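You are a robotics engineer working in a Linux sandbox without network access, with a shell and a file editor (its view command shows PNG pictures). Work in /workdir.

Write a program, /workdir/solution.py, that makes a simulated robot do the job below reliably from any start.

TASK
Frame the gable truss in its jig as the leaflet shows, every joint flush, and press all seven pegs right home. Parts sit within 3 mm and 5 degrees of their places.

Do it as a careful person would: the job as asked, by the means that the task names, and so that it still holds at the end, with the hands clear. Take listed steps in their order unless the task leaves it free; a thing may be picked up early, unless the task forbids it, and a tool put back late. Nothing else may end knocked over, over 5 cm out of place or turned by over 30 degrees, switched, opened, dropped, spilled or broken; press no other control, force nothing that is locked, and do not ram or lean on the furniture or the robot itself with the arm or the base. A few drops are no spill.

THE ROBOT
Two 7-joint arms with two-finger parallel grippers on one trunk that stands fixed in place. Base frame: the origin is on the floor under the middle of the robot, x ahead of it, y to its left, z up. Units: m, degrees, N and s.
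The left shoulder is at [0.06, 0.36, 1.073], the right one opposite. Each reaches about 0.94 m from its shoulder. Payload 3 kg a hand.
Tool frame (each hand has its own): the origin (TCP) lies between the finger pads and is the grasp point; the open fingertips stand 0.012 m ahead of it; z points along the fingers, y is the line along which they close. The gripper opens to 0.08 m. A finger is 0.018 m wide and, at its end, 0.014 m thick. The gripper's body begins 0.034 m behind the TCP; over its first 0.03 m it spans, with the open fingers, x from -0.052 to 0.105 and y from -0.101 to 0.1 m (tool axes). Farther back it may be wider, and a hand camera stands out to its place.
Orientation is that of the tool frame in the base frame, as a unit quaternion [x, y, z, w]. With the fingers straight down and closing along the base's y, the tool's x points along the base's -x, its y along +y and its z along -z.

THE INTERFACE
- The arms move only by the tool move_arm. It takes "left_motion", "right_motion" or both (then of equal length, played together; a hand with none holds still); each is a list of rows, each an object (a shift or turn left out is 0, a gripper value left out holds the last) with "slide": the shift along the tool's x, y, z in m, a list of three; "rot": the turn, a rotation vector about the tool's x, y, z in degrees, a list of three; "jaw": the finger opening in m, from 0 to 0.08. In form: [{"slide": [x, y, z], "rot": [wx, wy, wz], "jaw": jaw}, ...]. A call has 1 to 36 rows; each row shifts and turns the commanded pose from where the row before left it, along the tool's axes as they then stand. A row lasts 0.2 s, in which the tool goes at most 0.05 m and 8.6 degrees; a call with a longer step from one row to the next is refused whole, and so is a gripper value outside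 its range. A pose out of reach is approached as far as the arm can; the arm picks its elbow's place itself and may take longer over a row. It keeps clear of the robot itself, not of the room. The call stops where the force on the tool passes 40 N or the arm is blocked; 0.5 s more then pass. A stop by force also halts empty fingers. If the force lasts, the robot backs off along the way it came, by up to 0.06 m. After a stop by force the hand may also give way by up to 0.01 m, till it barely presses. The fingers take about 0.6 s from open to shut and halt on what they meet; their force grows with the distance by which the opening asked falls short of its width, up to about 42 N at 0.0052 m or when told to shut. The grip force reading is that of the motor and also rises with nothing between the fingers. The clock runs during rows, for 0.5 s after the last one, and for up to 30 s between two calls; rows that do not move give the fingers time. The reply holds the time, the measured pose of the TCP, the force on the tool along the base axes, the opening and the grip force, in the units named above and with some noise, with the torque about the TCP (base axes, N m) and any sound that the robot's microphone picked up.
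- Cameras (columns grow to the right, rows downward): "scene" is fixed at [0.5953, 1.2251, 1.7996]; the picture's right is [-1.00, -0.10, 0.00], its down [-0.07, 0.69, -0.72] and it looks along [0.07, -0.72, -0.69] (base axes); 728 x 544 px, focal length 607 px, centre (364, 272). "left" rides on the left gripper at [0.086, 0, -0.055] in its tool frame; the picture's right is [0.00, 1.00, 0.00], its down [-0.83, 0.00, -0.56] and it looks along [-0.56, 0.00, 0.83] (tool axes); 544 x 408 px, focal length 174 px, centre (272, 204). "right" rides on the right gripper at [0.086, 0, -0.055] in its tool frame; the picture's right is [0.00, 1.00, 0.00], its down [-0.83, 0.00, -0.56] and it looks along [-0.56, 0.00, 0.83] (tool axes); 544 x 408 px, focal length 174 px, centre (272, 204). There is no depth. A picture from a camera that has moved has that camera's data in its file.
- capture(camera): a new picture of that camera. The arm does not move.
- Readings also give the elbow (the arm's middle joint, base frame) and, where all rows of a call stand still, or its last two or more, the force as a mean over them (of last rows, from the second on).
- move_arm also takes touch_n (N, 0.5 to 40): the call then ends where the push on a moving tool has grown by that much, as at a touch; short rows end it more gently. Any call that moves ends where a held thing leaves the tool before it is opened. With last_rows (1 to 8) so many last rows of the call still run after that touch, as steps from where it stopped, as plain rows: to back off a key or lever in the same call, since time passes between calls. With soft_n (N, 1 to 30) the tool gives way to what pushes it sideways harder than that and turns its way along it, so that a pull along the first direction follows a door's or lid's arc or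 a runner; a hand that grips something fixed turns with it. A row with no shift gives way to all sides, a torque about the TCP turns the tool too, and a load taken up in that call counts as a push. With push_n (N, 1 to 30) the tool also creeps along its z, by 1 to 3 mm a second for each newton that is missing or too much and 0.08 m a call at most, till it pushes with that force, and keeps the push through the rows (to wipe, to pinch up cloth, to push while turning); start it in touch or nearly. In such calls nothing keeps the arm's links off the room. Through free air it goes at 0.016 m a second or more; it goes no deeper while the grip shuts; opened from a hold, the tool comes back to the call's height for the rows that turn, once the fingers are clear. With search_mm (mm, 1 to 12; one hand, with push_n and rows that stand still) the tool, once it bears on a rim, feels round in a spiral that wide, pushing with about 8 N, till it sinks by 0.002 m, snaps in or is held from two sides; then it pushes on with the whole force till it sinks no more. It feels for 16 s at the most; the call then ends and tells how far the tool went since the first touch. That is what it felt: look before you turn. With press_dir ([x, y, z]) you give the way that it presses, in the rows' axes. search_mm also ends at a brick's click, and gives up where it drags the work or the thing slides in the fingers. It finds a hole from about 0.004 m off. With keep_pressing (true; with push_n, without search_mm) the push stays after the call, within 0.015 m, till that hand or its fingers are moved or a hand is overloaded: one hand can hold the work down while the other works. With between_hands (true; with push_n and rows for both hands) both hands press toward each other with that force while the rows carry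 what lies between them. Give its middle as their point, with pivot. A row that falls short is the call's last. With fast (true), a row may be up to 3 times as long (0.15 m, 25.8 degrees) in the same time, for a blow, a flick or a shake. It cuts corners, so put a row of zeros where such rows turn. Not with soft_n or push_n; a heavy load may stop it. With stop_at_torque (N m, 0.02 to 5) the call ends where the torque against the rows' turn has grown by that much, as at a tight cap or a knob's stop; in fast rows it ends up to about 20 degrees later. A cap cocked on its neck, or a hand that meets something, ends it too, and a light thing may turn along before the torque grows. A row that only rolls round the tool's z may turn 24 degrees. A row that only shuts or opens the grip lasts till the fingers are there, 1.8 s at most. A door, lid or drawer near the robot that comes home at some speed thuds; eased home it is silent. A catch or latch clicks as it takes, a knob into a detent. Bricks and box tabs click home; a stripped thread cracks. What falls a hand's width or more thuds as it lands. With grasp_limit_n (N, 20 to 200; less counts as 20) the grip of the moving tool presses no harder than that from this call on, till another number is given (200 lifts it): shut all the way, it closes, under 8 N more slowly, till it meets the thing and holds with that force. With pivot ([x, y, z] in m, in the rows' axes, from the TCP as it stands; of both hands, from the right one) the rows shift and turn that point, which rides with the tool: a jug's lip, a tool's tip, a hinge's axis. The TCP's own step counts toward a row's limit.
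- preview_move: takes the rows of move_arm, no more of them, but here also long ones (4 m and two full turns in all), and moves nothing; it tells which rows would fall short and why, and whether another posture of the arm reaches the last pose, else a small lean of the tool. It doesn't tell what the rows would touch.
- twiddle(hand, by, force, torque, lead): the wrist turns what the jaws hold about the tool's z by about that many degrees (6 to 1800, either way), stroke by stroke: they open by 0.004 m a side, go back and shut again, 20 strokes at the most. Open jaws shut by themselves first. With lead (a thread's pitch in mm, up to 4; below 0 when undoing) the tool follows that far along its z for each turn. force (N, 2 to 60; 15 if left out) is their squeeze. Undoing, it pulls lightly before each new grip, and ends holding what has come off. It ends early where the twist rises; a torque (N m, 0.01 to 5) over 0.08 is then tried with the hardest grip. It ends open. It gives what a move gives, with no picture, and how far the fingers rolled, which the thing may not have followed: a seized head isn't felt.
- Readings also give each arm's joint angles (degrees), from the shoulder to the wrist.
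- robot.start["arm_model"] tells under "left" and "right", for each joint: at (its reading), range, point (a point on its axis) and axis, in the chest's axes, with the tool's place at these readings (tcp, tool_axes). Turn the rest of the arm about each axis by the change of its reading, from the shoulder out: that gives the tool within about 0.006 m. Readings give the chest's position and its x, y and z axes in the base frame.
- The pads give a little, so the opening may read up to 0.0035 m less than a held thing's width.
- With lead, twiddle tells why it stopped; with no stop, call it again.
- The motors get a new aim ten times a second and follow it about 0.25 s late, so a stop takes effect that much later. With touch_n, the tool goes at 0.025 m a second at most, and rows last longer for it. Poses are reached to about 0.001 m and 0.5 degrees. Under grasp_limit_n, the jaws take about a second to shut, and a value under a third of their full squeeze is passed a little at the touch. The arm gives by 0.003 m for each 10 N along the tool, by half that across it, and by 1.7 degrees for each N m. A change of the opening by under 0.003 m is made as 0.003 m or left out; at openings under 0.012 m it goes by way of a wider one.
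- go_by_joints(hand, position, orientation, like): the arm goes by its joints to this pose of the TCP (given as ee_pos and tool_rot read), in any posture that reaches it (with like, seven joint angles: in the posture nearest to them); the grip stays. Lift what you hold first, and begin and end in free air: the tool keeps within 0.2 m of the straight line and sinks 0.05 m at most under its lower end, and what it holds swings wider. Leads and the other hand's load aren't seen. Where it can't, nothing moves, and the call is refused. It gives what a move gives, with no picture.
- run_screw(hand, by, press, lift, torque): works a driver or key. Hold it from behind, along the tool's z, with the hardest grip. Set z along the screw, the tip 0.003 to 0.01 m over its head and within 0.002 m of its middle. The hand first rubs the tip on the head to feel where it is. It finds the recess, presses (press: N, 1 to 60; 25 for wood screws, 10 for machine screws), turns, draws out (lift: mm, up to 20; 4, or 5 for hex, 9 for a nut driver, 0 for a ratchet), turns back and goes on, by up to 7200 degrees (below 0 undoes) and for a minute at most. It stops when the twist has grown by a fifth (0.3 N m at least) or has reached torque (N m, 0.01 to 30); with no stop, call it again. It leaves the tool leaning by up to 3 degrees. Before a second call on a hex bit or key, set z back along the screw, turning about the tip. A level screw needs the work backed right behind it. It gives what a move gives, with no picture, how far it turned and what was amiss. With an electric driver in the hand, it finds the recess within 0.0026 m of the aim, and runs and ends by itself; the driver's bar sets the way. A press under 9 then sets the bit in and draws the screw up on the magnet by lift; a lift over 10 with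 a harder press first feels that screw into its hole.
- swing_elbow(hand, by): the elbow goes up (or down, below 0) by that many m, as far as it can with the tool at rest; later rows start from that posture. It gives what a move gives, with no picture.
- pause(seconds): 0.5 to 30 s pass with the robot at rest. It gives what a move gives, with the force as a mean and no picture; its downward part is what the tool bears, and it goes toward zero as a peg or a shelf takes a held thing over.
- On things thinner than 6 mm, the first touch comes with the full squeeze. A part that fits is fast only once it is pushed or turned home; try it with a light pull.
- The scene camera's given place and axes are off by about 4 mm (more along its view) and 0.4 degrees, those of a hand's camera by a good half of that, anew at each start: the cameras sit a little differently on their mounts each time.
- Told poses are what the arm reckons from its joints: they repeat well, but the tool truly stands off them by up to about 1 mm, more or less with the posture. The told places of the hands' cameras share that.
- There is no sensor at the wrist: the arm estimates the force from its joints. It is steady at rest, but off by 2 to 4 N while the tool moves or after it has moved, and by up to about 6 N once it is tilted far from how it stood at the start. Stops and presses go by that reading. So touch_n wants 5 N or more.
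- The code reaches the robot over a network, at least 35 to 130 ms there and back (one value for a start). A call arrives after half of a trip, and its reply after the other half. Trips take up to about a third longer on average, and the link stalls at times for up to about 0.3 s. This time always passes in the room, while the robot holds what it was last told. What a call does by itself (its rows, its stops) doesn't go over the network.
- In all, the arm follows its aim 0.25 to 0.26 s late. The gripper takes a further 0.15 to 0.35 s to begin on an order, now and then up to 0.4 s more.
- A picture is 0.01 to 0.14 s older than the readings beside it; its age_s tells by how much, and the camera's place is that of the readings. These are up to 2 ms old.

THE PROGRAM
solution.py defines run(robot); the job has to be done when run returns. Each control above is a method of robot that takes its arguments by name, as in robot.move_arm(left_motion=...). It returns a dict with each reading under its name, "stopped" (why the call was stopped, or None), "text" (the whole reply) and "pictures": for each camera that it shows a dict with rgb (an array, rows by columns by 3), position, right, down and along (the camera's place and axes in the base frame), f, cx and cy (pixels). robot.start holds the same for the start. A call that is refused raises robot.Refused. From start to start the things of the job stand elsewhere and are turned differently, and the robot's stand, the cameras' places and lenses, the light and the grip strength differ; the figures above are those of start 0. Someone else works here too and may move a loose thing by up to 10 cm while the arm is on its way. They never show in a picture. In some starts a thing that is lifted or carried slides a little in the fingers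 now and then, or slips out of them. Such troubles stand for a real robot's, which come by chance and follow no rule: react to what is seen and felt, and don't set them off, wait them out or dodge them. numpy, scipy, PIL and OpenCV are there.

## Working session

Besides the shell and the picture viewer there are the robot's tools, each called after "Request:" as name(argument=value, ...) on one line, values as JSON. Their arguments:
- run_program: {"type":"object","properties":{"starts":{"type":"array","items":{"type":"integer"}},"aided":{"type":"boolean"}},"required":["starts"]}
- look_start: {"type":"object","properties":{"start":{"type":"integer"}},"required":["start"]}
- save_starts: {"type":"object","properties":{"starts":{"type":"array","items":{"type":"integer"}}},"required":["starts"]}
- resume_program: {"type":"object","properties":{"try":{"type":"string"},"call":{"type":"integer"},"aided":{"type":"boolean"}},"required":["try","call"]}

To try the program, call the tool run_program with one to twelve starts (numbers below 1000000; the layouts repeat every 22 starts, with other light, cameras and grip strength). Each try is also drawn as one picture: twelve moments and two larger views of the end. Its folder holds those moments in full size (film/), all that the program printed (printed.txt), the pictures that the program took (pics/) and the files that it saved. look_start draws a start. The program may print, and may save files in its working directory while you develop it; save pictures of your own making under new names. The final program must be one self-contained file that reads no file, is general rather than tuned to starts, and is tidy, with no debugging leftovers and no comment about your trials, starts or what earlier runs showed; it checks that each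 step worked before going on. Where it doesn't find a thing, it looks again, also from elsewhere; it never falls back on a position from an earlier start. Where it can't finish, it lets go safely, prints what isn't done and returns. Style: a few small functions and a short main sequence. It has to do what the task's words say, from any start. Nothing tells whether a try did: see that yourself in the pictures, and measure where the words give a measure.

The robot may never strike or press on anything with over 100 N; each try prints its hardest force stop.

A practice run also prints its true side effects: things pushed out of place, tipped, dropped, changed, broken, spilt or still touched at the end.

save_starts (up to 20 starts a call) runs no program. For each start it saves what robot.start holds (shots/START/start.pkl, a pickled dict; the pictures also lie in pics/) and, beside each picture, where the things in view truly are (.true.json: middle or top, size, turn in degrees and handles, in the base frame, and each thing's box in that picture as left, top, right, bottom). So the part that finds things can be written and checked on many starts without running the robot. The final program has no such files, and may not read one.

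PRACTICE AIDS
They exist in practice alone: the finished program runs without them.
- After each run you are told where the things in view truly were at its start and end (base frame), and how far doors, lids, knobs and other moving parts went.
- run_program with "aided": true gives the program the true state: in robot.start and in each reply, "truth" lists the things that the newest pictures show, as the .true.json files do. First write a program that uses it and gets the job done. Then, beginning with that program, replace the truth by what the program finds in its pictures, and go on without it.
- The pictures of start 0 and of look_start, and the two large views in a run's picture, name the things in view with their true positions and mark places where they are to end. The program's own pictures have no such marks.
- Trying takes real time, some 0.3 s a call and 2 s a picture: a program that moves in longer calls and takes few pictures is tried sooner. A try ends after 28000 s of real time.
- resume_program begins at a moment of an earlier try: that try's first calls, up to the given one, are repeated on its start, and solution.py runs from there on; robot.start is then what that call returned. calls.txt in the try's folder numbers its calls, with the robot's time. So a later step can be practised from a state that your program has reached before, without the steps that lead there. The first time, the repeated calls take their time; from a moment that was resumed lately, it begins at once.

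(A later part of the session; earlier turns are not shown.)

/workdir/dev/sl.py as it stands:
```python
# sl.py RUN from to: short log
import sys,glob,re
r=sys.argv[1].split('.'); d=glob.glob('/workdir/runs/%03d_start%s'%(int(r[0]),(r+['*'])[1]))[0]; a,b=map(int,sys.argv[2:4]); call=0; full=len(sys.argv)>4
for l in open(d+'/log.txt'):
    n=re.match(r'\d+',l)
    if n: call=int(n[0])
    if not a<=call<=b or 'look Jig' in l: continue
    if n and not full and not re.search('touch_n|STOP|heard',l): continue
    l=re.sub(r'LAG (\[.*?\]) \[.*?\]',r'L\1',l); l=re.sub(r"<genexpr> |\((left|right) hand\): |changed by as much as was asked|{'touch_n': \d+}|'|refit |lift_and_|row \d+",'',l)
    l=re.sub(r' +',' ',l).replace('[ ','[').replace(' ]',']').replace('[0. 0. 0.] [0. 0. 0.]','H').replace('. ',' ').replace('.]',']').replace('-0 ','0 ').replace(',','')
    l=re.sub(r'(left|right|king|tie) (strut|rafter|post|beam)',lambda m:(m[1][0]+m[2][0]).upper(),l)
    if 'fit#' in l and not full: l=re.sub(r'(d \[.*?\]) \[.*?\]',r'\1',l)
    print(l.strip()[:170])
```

Request:
run_program(starts=[13,14,15,16,17,20,21,6,8])

```text
start 13: the program ran to its end; ended at 868 s after 423 calls; force stops 1, the hardest at 40 N; side effects: none; picture: runs/022_start13/film.png
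truly, at the start (base frame, m): tie beam middle [0.535, 0.147, 0.759], turned -90.0 degrees; king post middle [0.785, 0.72, 0.759], turned 31.0 degrees; left strut middle [0.546, 0.578, 0.759], turned -84.0 degrees; right strut middle [0.525, -0.306, 0.759], turned -84.0 degrees; left rafter middle [0.808, 0.564, 0.759], turned 1.0 degrees; right rafter middle [0.804, -0.256, 0.759], turned 0.0 degrees; oak peg middle [0.611, -0.404, 0.775], turned -73.0 degrees; oak peg middle [0.652, -0.392, 0.775], turned -73.0 degrees; oak peg middle [0.693, -0.379, 0.775], turned -73.0 degrees; oak peg middle [0.734, -0.366, 0.775], turned -73.0 degrees; oak peg middle [0.623, -0.444, 0.775], turned -73.0 degrees; oak peg middle [0.664, -0.432, 0.775], turned -73.0 degrees; oak peg middle [0.705, -0.419, 0.775], turned -73.0 degrees; peg block middle [0.679, -0.405, 0.754], turned -73.0 degrees
truly, at the end (base frame, m): tie beam middle [0.694, 0.15, 0.771], turned -90.0 degrees; king post middle [0.782, 0.15, 0.771], turned 0.0 degrees; left strut middle [0.779, 0.208, 0.771], turned -127.0 degrees; right strut middle [0.779, 0.091, 0.771], turned -53.0 degrees; left rafter middle [0.767, 0.313, 0.771], turned -53.0 degrees; right rafter middle [0.767, -0.014, 0.771], turned -127.0 degrees; oak peg middle [0.879, 0.164, 0.78], turned -33.0 degrees; oak peg middle [0.879, 0.134, 0.78], turned -71.0 degrees; peg block middle [0.679, -0.405, 0.754], turned -73.0 degrees
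real s 1183

start 14: the program ran to its end; ended at 908 s after 436 calls; force stops 0; side effects: none; picture: runs/022_start14/film.png
truly, at the start (base frame, m): tie beam middle [0.486, 0.169, 0.759], turned -92.0 degrees; king post middle [0.717, 0.698, 0.759], turned 176.0 degrees; left strut middle [0.484, 0.646, 0.759], turned -96.0 degrees; right strut middle [0.538, -0.346, 0.759], turned -127.0 degrees; left rafter middle [0.804, 0.612, 0.759], turned -3.0 degrees; right rafter middle [0.789, -0.21, 0.759], turned 2.0 degrees; oak peg middle [0.711, -0.29, 0.775], turned -104.0 degrees; oak peg middle [0.752, -0.3, 0.775], turned -104.0 degrees; oak peg middle [0.794, -0.311, 0.775], turned -104.0 degrees; oak peg middle [0.836, -0.321, 0.775], turned -104.0 degrees; oak peg middle [0.7, -0.331, 0.775], turned -104.0 degrees; oak peg middle [0.742, -0.341, 0.775], turned -104.0 degrees; oak peg middle [0.784, -0.351, 0.775], turned -104.0 degrees; peg block middle [0.768, -0.326, 0.754], turned -104.0 degrees
truly, at the end (base frame, m): tie beam middle [0.643, 0.2, 0.771], turned -90.0 degrees; king post middle [0.731, 0.2, 0.771], turned 0.0 degrees; left strut middle [0.729, 0.259, 0.771], turned -127.0 degrees; right strut middle [0.728, 0.141, 0.771], turned -53.0 degrees; left rafter middle [0.716, 0.363, 0.771], turned -53.0 degrees; right rafter middle [0.716, 0.036, 0.771], turned -127.0 degrees; oak peg middle [0.762, 0.303, 0.78], turned -40.0 degrees; oak peg middle [0.644, 0.46, 0.78], turned -30.0 degrees; oak peg middle [0.828, 0.215, 0.78], turned -42.0 degrees; oak peg middle [0.827, 0.185, 0.78], turned -48.0 degrees; peg block middle [0.768, -0.326, 0.754], turned -104.0 degrees
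real s 1234

start 15: the program ran to its end; ended at 831 s after 410 calls; force stops 0; side effects: none; picture: runs/022_start15/film.png
truly, at the start (base frame, m): tie beam middle [0.511, 0.262, 0.759], turned -90.0 degrees; king post middle [0.708, 0.828, 0.759], turned -141.0 degrees; left strut middle [0.495, 0.819, 0.759], turned 110.0 degrees; right strut middle [0.503, -0.333, 0.759], turned -90.0 degrees; left rafter middle [0.78, 0.659, 0.759], turned -2.0 degrees; right rafter middle [0.797, -0.214, 0.759], turned 2.0 degrees; oak peg middle [0.572, -0.283, 0.775], turned -97.0 degrees; oak peg middle [0.614, -0.289, 0.775], turned -97.0 degrees; oak peg middle [0.657, -0.294, 0.775], turned -97.0 degrees; oak peg middle [0.699, -0.3, 0.775], turned -97.0 degrees; oak peg middle [0.566, -0.325, 0.775], turned -97.0 degrees; oak peg middle [0.609, -0.331, 0.775], turned -97.0 degrees; oak peg middle [0.651, -0.336, 0.775], turned -97.0 degrees; peg block middle [0.633, -0.312, 0.754], turned -97.0 degrees
truly, at the end (base frame, m): tie beam middle [0.644, 0.25, 0.771], turned -90.0 degrees; king post middle [0.731, 0.249, 0.771], turned 0.0 degrees; left strut middle [0.729, 0.308, 0.771], turned -127.0 degrees; right strut middle [0.729, 0.191, 0.771], turned -53.0 degrees; left rafter middle [0.717, 0.413, 0.771], turned -53.0 degrees; right rafter middle [0.717, 0.087, 0.771], turned -127.0 degrees; oak peg middle [0.762, 0.353, 0.78], turned -21.0 degrees; oak peg middle [0.644, 0.25, 0.779], turned -148.0 degrees; oak peg middle [0.762, 0.097, 0.758], turned 144.0 degrees; oak peg middle [0.699, -0.3, 0.775], turned -97.0 degrees; oak peg middle [0.828, 0.264, 0.78], turned -35.0 degrees; oak peg middle [0.828, 0.235, 0.78],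 turned -62.0 degrees; peg block middle [0.633, -0.313, 0.754], turned -97.0 degrees
Stopped: no hand can take the peg where it lies. Not in place: 2 of the pegs.
real s 1139

start 16: the program ran to its end; ended at 1047 s after 510 calls; force stops 0; side effects: none; picture: runs/022_start16/film.png
truly, at the start (base frame, m): tie beam middle [0.496, 0.186, 0.759], turned -87.0 degrees; king post middle [0.763, 0.77, 0.759], turned -29.0 degrees; left strut middle [0.522, 0.73, 0.759], turned 133.0 degrees; right strut middle [0.491, -0.354, 0.759], turned 90.0 degrees; left rafter middle [0.77, 0.613, 0.759], turned 1.0 degrees; right rafter middle [0.753, -0.22, 0.759], turned 0.0 degrees; oak peg middle [0.566, -0.361, 0.775], turned -55.0 degrees; oak peg middle [0.602, -0.336, 0.775], turned -55.0 degrees; oak peg middle [0.637, -0.311, 0.775], turned -55.0 degrees; oak peg middle [0.672, -0.287, 0.775], turned -55.0 degrees; oak peg middle [0.591, -0.395, 0.775], turned -55.0 degrees; oak peg middle [0.626, -0.37, 0.775], turned -55.0 degrees; oak peg middle [0.661, -0.346, 0.775], turned -55.0 degrees; peg block middle [0.631, -0.341, 0.754], turned -55.0 degrees
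truly, at the end (base frame, m): tie beam middle [0.644, 0.2, 0.771], turned -90.0 degrees; king post middle [0.731, 0.2, 0.771], turned 0.0 degrees; left strut middle [0.73, 0.258, 0.771], turned -127.0 degrees; right strut middle [0.729, 0.142, 0.771], turned -53.0 degrees; left rafter middle [0.717, 0.363, 0.771], turned -53.0 degrees; right rafter middle [0.717, 0.037, 0.771], turned -127.0 degrees; oak peg middle [0.645, 0.46, 0.78], turned 25.0 degrees; oak peg middle [0.828, 0.215, 0.78], turned -14.0 degrees; oak peg middle [0.829, 0.186, 0.78], turned -2.0 degrees; oak peg middle [0.763, 0.303, 0.78], turned 7.0 degrees; peg block middle [0.631, -0.341, 0.754], turned -55.0 degrees
real s 1375

start 17: the program ran to its end; ended at 780 s after 376 calls; force stops 0; side effects: none; picture: runs/022_start17/film.png
truly, at the start (base frame, m): tie beam middle [0.484, 0.209, 0.759], turned -87.0 degrees; king post middle [0.784, 0.773, 0.759], turned -167.0 degrees; left strut middle [0.485, 0.642, 0.759], turned -81.0 degrees; right strut middle [0.484, -0.288, 0.759], turned 93.0 degrees; left rafter middle [0.761, 0.664, 0.759], turned -2.0 degrees; right rafter middle [0.757, -0.163, 0.759], turned -2.0 degrees; oak peg middle [0.552, -0.259, 0.775], turned -80.0 degrees; oak peg middle [0.594, -0.251, 0.775], turned -80.0 degrees; oak peg middle [0.636, -0.244, 0.775], turned -80.0 degrees; oak peg middle [0.679, -0.236, 0.775], turned -80.0 degrees; oak peg middle [0.559, -0.3, 0.775], turned -80.0 degrees; oak peg middle [0.601, -0.292, 0.775], turned -80.0 degrees; oak peg middle [0.644, -0.285, 0.775], turned -80.0 degrees; peg block middle [0.619, -0.268, 0.754], turned -80.0 degrees
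truly, at the end (base frame, m): tie beam middle [0.644, 0.25, 0.771], turned -90.0 degrees; king post middle [0.731, 0.251, 0.771], turned 0.0 degrees; left strut middle [0.729, 0.309, 0.771], turned -127.0 degrees; right strut middle [0.729, 0.192, 0.771], turned -53.0 degrees; left rafter middle [0.717, 0.414, 0.771], turned -53.0 degrees; right rafter middle [0.717, 0.087, 0.771], turned -127.0 degrees; oak peg middle [0.644, 0.51, 0.78], turned -11.0 degrees; oak peg middle [0.828, 0.236, 0.78], turned -71.0 degrees; oak peg middle [0.762, 0.354, 0.78], turned -90.0 degrees; oak peg middle [0.828, 0.266, 0.78], turned 27.0 degrees; oak peg middle [0.762, 0.148, 0.78], turned -132.0 degrees; peg block middle [0.619, -0.268, 0.754], turned -80.0 degrees
real s 1103

start 20: the program ran to its end; ended at 1227 s after 601 calls; force stops 0; side effects: none; picture: runs/022_start20/film.png
truly, at the start (base frame, m): tie beam middle [0.505, 0.288, 0.759], turned -90.0 degrees; king post middle [0.755, 0.845, 0.759], turned 180.0 degrees; left strut middle [0.484, 0.766, 0.759], turned -89.0 degrees; right strut middle [0.53, -0.184, 0.759], turned -87.0 degrees; left rafter middle [0.746, 0.74, 0.759], turned -5.0 degrees; right rafter middle [0.846, -0.155, 0.759], turned 0.0 degrees; oak peg middle [0.694, -0.229, 0.775], turned -93.0 degrees; oak peg middle [0.737, -0.231, 0.775], turned -93.0 degrees; oak peg middle [0.779, -0.234, 0.775], turned -93.0 degrees; oak peg middle [0.822, -0.236, 0.775], turned -93.0 degrees; oak peg middle [0.691, -0.271, 0.775], turned -93.0 degrees; oak peg middle [0.734, -0.273, 0.775], turned -93.0 degrees; oak peg middle [0.777, -0.275, 0.775], turned -93.0 degrees; peg block middle [0.757, -0.253, 0.754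], turned -93.0 degrees
truly, at the end (base frame, m): tie beam middle [0.644, 0.3, 0.771], turned -90.0 degrees; king post middle [0.731, 0.301, 0.771], turned 0.0 degrees; left strut middle [0.728, 0.359, 0.771], turned -127.0 degrees; right strut middle [0.729, 0.243, 0.771], turned -53.0 degrees; left rafter middle [0.716, 0.465, 0.771], turned -53.0 degrees; right rafter middle [0.717, 0.138, 0.771], turned -127.0 degrees; oak peg middle [0.761, 0.404, 0.78], turned -108.0 degrees; oak peg middle [0.644, 0.3, 0.78], turned -56.0 degrees; oak peg middle [0.762, 0.199, 0.78], turned -53.0 degrees; oak peg middle [0.645, 0.041, 0.78], turned -74.0 degrees; oak peg middle [0.644, 0.56, 0.78], turned -34.0 degrees; oak peg middle [0.828, 0.317, 0.78], turned -42.0 degrees; oak peg middle [0.828, 0.287, 0.78], turned -44.0 degrees
real s 1772

start 21: the program ran to its end; ended at 878 s after 407 calls; force stops 1, the hardest at 40 N; side effects: none; picture: runs/022_start21/film.png
truly, at the start (base frame, m): tie beam middle [0.495, 0.249, 0.759], turned -88.0 degrees; king post middle [0.764, 0.789, 0.759], turned -1.0 degrees; left strut middle [0.524, 0.718, 0.759], turned -66.0 degrees; right strut middle [0.473, -0.176, 0.759], turned -89.0 degrees; left rafter middle [0.897, 0.669, 0.759], turned 2.0 degrees; right rafter middle [0.813, -0.18, 0.759], turned -5.0 degrees; oak peg middle [0.611, -0.264, 0.775], turned -98.0 degrees; oak peg middle [0.654, -0.27, 0.775], turned -98.0 degrees; oak peg middle [0.697, -0.276, 0.775], turned -98.0 degrees; oak peg middle [0.739, -0.282, 0.775], turned -98.0 degrees; oak peg middle [0.606, -0.306, 0.775], turned -98.0 degrees; oak peg middle [0.648, -0.312, 0.775], turned -98.0 degrees; oak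 peg middle [0.691, -0.318, 0.775], turned -98.0 degrees; peg block middle [0.672, -0.294, 0.754], turned -98.0 degrees
truly, at the end (base frame, m): tie beam middle [0.644, 0.25, 0.771], turned -90.0 degrees; king post middle [0.732, 0.25, 0.771], turned 0.0 degrees; left strut middle [0.729, 0.309, 0.771], turned -127.0 degrees; right strut middle [0.729, 0.191, 0.771], turned -53.0 degrees; left rafter middle [0.717, 0.414, 0.771], turned -53.0 degrees; right rafter middle [0.717, 0.087, 0.771], turned -127.0 degrees; oak peg middle [0.762, 0.353, 0.78], turned -114.0 degrees; oak peg middle [0.644, 0.25, 0.78], turned -146.0 degrees; oak peg middle [0.739, -0.283, 0.775], turned -98.0 degrees; oak peg middle [0.645, 0.51, 0.78], turned -102.0 degrees; oak peg middle [0.829, 0.265, 0.78], turned -34.0 degrees; oak peg middle [0.829, 0.235, 0.78], turned -53.0 degrees; peg block middle [0.672, -0.295, 0.754], turned -98.0 degrees
Stopped: no hand can take the peg where it lies. Not in place: 2 of the pegs.
real s 1219

start 6: the program ran to its end; ended at 981 s after 463 calls; force stops 0; side effects: none; picture: runs/022_start6/film.png
truly, at the start (base frame, m): tie beam middle [0.528, 0.11, 0.759], turned -88.0 degrees; king post middle [0.787, 0.73, 0.759], turned 141.0 degrees; right strut middle [0.608, -0.429, 0.759], turned 95.0 degrees; left rafter middle [0.807, 0.564, 0.759], turned -1.0 degrees; right rafter middle [0.796, -0.288, 0.759], turned -8.0 degrees; oak peg middle [0.693, -0.398, 0.775], turned -85.0 degrees; oak peg middle [0.736, -0.394, 0.775], turned -85.0 degrees; oak peg middle [0.778, -0.39, 0.775], turned -85.0 degrees; oak peg middle [0.821, -0.387, 0.775], turned -85.0 degrees; oak peg middle [0.696, -0.44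, 0.775], turned -85.0 degrees; oak peg middle [0.739, -0.436, 0.775], turned -85.0 degrees; oak peg middle [0.782, -0.432, 0.775], turned -85.0 degrees; peg block middle [0.759, -0.413, 0.754], turned -85.0 degrees
truly, at the end (base frame, m): tie beam middle [0.694, 0.15, 0.771], turned -90.0 degrees; king post middle [0.781, 0.15, 0.771], turned 0.0 degrees; left strut middle [0.779, 0.209, 0.771], turned -127.0 degrees; right strut middle [0.779, 0.091, 0.771], turned -53.0 degrees; left rafter middle [0.766, 0.314, 0.771], turned -53.0 degrees; right rafter middle [0.766, -0.014, 0.771], turned -127.0 degrees; oak peg middle [0.694, 0.41, 0.78], turned -27.0 degrees; oak peg middle [0.878, 0.165, 0.78], turned -26.0 degrees; oak peg middle [0.878, 0.135, 0.78], turned 1.0 degrees; oak peg middle [0.694, -0.11, 0.78], turned -70.0 degrees; oak peg middle [0.812, 0.253, 0.78], turned -39.0 degrees; oak peg middle [0.694, 0.15, 0.78], turned 19.0 degrees; oak peg middle [0.811, 0.047, 0.78], turned 18.0 degrees; peg block middle [0.759, -0.413, 0.754], turned -85.0 degrees
real s 1280

start 8: the program ran to its end; ended at 932 s after 441 calls; force stops 0; side effects: none; picture: runs/022_start8/film.png
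truly, at the start (base frame, m): tie beam middle [0.487, 0.165, 0.759], turned -91.0 degrees; king post middle [0.701, 0.725, 0.759], turned -33.0 degrees; left strut middle [0.512, 0.685, 0.759], turned 98.0 degrees; right strut middle [0.499, -0.3, 0.759], turned -101.0 degrees; left rafter middle [0.758, 0.572, 0.759], turned 0.0 degrees; right rafter middle [0.77, -0.258, 0.759], turned 1.0 degrees; oak peg middle [0.592, -0.338, 0.775], turned -92.0 degrees; oak peg middle [0.635, -0.339, 0.775], turned -92.0 degrees; oak peg middle [0.678, -0.341, 0.775], turned -92.0 degrees; oak peg middle [0.721, -0.342, 0.775], turned -92.0 degrees; oak peg middle [0.591, -0.38, 0.775], turned -92.0 degrees; oak peg middle [0.634, -0.381, 0.775], turned -92.0 degrees; oak peg middle [0.677, -0.383, 0.775], turned -92.0 degrees; peg block middle [0.656, -0.361, 0.754], turned -92.0 degrees
truly, at the end (base frame, m): tie beam middle [0.644, 0.15, 0.771], turned -90.0 degrees; king post middle [0.732, 0.15, 0.771], turned 0.0 degrees; left strut middle [0.729, 0.208, 0.771], turned -127.0 degrees; right strut middle [0.729, 0.091, 0.771], turned -53.0 degrees; left rafter middle [0.717, 0.313, 0.771], turned -53.0 degrees; right rafter middle [0.717, -0.014, 0.771], turned -127.0 degrees; oak peg middle [0.763, 0.252, 0.78], turned -31.0 degrees; oak peg middle [0.644, 0.15, 0.78], turned -53.0 degrees; oak peg middle [0.762, 0.047, 0.78], turned 14.0 degrees; oak peg middle [0.644, -0.11, 0.78], turned -57.0 degrees; oak peg middle [0.644, 0.41, 0.78], turned -6.0 degrees; oak peg middle [0.828, 0.165, 0.78], turned -15.0 degrees; oak peg middle [0.828, 0.135, 0.78], turned -22.0 degrees; peg block middle [0.656, -0.361, 0.754], turned -92.0 degrees
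real s 1255
```

```bash
cd /workdir/dev; python3 st.py 22
```

```text
022_start6 463  TBl.(miss#23) KPl. KPl. LSl. RSr. RSl(miss#62)(seek0.85@140)(seek0.79@140) RSl. LRl. RRr. Pr. Pl. Pl! Pr. Pl. Pl! Pr. Pl. Pl! Pr. Pl! Pr. Pl. Pl! Pr. Pl! Pr. Pr!
022_start8 441  TBr. KPl. LSl. LSlS RSl. RSlS LRl. RRr.. Pr.. Pl. Pl! Pr. Pl. Pl! Pr. Pl. Pl! Pr. Pl! Pr. Pl. Pl! Pr. Pl! Pr. Pl!
022_start13 423  TBl. KPl. LSl. RSl. LRl.. RRr. Pr. Pl. Pl! Pr. Pl. Pl! Pr. Pl. Pl! Pr. Pl! Pr. Pl. Pl! Pr. Pl(FORCE@390)! Pr. Pr!
022_start14 436  TBl. KPl. LSl. RSr(miss#45). RSl. LRl. RRr. Pr. Pl. Pl! Pr. Pl. Pl! Pr. Pl. Pl! Pr. Pl! Pr. Pl. Pl! Pr. Pl! Pr. Pl!
022_start15 410  TBl. KPl. LSl. RSr.. RSl. LRl.. RRr. Pl. Pl! Pl. Pl! Pr. Pl. Pl! Pr. Pl! Pr. Pl. Pl! Pr......(miss#196)(seek0.68@396) Pl(miss#202)(seek0.84@408) NOPLAN
022_start16 510  TBl. KPlS KPl. KPlS LSl. LSlS RSr. LSlS RSl. LSlS LRl(LOST@183)(seek0.96@196)(seek0.79@196) LSlS LRl. RRr. Pr. Pl. Pl! Pr. Pl. Pl! Pr. Pl. Pl! Pr. Pl! Pr. Pl. Pl! Pr. Pl! Pr. Pl!
022_start17 376  TBl. KPl. LSl. RSl. RSl. LRl. RRr. Pl. Pl! Pl.. Pl! Pl. Pl! Pl. Pl! Pl. Pl! Pr. Pl! Pr. Pr!
022_start20 601  TBl. KPl. LSl(LOST@82)(seek0.83@91)(seek0.64@91) LSl(LOST@107)(seek0.99@116)(seek0.81@116) LSl(miss#58)(seek0.97@129)(seek0.8@129) LSl. LSlS RSl. LRl. RRr. RRl...... RSlS RRl...... Pr. Pl. Pl! Pl.. Pl! Pr. Pl. Pl! Pr. Pl. Pl! Pr. Pl. Pl! Pr. Pl. Pl! Pr. Pr!
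022_start21 407  TBl. KPlS KPl. LSl. RSl. LRlS LRl. RRr. Pl. Pl! Pl... Pl! Pr. Pl. Pl! Pr. Pl! Pr... Pl. Pl(FORCE@355)! Pr......(miss#196)(seek0.72@405) NOPLAN
```

```bash
cd /workdir/dev; wc -l src/*.py; python3 st.py 22; python3 sl.py 22.15 360 410
```

```text
  286 src/a_geom.py
  269 src/b_vision.py
  205 src/c_arm.py
  127 src/d_frame.py
  219 src/e_pegs.py
  153 src/z_main.py
 1259 total
022_start6 463  TBl.(miss#23) KPl. KPl. LSl. RSr. RSl(miss#62)(seek0.85@140)(seek0.79@140) RSl. LRl. RRr. Pr. Pl. Pl! Pr. Pl. Pl! Pr. Pl. Pl! Pr. Pl! Pr. Pl. Pl! Pr. Pl! Pr. Pr!
022_start8 441  TBr. KPl. LSl. LSlS RSl. RSlS LRl. RRr.. Pr.. Pl. Pl! Pr. Pl. Pl! Pr. Pl. Pl! Pr. Pl! Pr. Pl. Pl! Pr. Pl! Pr. Pl!
022_start13 423  TBl. KPl. LSl. RSl. LRl.. RRr. Pr. Pl. Pl! Pr. Pl. Pl! Pr. Pl. Pl! Pr. Pl! Pr. Pl. Pl! Pr. Pl(FORCE@390)! Pr. Pr!
022_start14 436  TBl. KPl. LSl. RSr(miss#45). RSl. LRl. RRr. Pr. Pl. Pl! Pr. Pl. Pl! Pr. Pl. Pl! Pr. Pl! Pr. Pl. Pl! Pr. Pl! Pr. Pl!
022_start15 410  TBl. KPl. LSl. RSr.. RSl. LRl.. RRr. Pl. Pl! Pl. Pl! Pr. Pl. Pl! Pr. Pl! Pr. Pl. Pl! Pr......(miss#196)(seek0.68@396) Pl(miss#202)(seek0.84@408) NOPLAN
022_start16 510  TBl. KPlS KPl. KPlS LSl. LSlS RSr. LSlS RSl. LSlS LRl(LOST@183)(seek0.96@196)(seek0.79@196) LSlS LRl. RRr. Pr. Pl. Pl! Pr. Pl. Pl! Pr. Pl. Pl! Pr. Pl! Pr. Pl. Pl! Pr. Pl! Pr. Pl!
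022_start17 376  TBl. KPl. LSl. RSl. RSl. LRl. RRr. Pl. Pl! Pl.. Pl! Pl. Pl! Pl. Pl! Pl. Pl! Pr. Pl! Pr. Pr!
022_start20 601  TBl. KPl. LSl(LOST@82)(seek0.83@91)(seek0.64@91) LSl(LOST@107)(seek0.99@116)(seek0.81@116) LSl(miss#58)(seek0.97@129)(seek0.8@129) LSl. LSlS RSl. LRl. RRr. RRl...... RSlS RRl...... Pr. Pl. Pl! Pl.. Pl! Pr. Pl. Pl! Pr. Pl. Pl! Pr. Pl. Pl! Pr. Pl. Pl! Pr. Pr!
022_start21 407  TBl. KPlS KPl. LSl. RSl. LRlS LRl. RRr. Pl. Pl! Pl... Pl! Pr. Pl. Pl! Pr. Pl! Pr... Pl. Pl(FORCE@355)! Pr......(miss#196)(seek0.72@405) NOPLAN
fit#172 peg [363] 0.76 d [0.3 -0.1 0] at [97.6 -183.9 72.7] [1.55 -6.13 28.43]
fit#173 peg [363] 1.00 d [1.9 -0.1 2] at [99 -183.1 74.7] [0.15 -0.42 28.46]
fit#174 measure hole [363] 0.83 d [0.9 -0.2 -0] at [119.1 -102.4 -0] [0 0 15]
365 r lower [96.2 -183.2 121.1] w11.0 F [0.6 1.4 -0.9] out of reach
fit#176 peg [367] 1.00 d [0 -0.1 0] at [98.4 -182.2 73.7] [0.42 -0.83 27.49]
fit#177 peg [367] 1.00 d [0 -0.1 0] at [98.4 -182.2 73.7] [0.43 -0.81 27.49]
fit#178 measure hole [367] 0.83 d [0.2 0.2 -0] at [119.2 -102.2 -0] [0 0 15]
369 r lower [95 -182 118.9] w11.0 F [0.1 1.8 -0.3] out of reach
fit#180 peg [371] 1.00 d [0 0 0] at [96.9 -181.1 71.2] [0.68 -1.13 25.53]
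fit#181 peg [371] 1.00 d [0.1 0 0] at [96.9 -181.1 71.2] [0.67 -1.05 25.53]
fit#182 measure hole [371] 0.75 d [0 -0.3 -0] at [119.3 -102.5 -0] [0 0 15]
373 r lower [95.4 -182.6 117.3] w11.0 F [0.2 2.0 -0.5] out of reach
fit#184 peg [375] 1.00 d [0 0 -0] at [97.3 -181.4 69.2] [0.64 -1.06 24.66]
fit#185 peg [375] 1.00 d [0 0 -0] at [97.4 -181.4 69.2] [0.63 -1.02 24.66]
fit#186 measure hole [375] 0.79 d [0.1 0.1 -0] at [119.3 -102.4 -0] [0 0 15]
377 r lower [93.8 -180.6 114.3] w11.0 F [-0.3 1.2 0.6] out of reach
fit#188 peg [379] 1.00 d [0 0 -0] at [95.9 -180.1 67] [1.08 -1.15 23.79]
fit#189 peg [379] 1.00 d [0 0 -0] at [95.9 -180.1 67] [1.08 -1.16 23.79]
fit#190 measure hole [379] 0.62 d [0.1 0 -0] at [119.4 -102.4 -0] [0 0 15]
381 r lower [92.4 -181.6 113] w11.0 F [1.3 0.4 0.7] out of reach
fit#192 peg [383] 1.00 d [0 0 -0] at [94.3 -180.6 65.6] [1.24 -1.47 22.44]
fit#193 peg [383] 1.00 d [0.1 0 -0] at [94.3 -180.6 65.6] [1.23 -1.43 22.44]
fit#194 measure hole [383] 0.83 d [-0.4 0.4 -0] at [118.9 -102.2 -0] [0 0 15]
385 r lower [92.7 -182.2 114] w11.0 F [0.3 1.4 -0.6] out of reach
fit#196 peg [388] 0.07 d [-0.2 -1 -1.9] at [95 -182.5 64.6] [1.31 -1.45 21.85]
>> search (peg [391 393 395 397] 0.68 [186.9 16 38.3] [-39.75 121.36 20.57])
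>> plan_carry (peg left [0 0 0] lean 0 y+1 [118.1 -102.5 25] [0 0 -15] True)
fit#202 peg [399] 0.30 d [5.6 0.7 0.8] at [155 -8.6 10.9] [65.67 21.99 -129.98]
>> search (peg [403 405 407 409] 0.84 [373.1 -6.7 51.7] [-93.19 12.17 134.67])
>> plan_carry None
```

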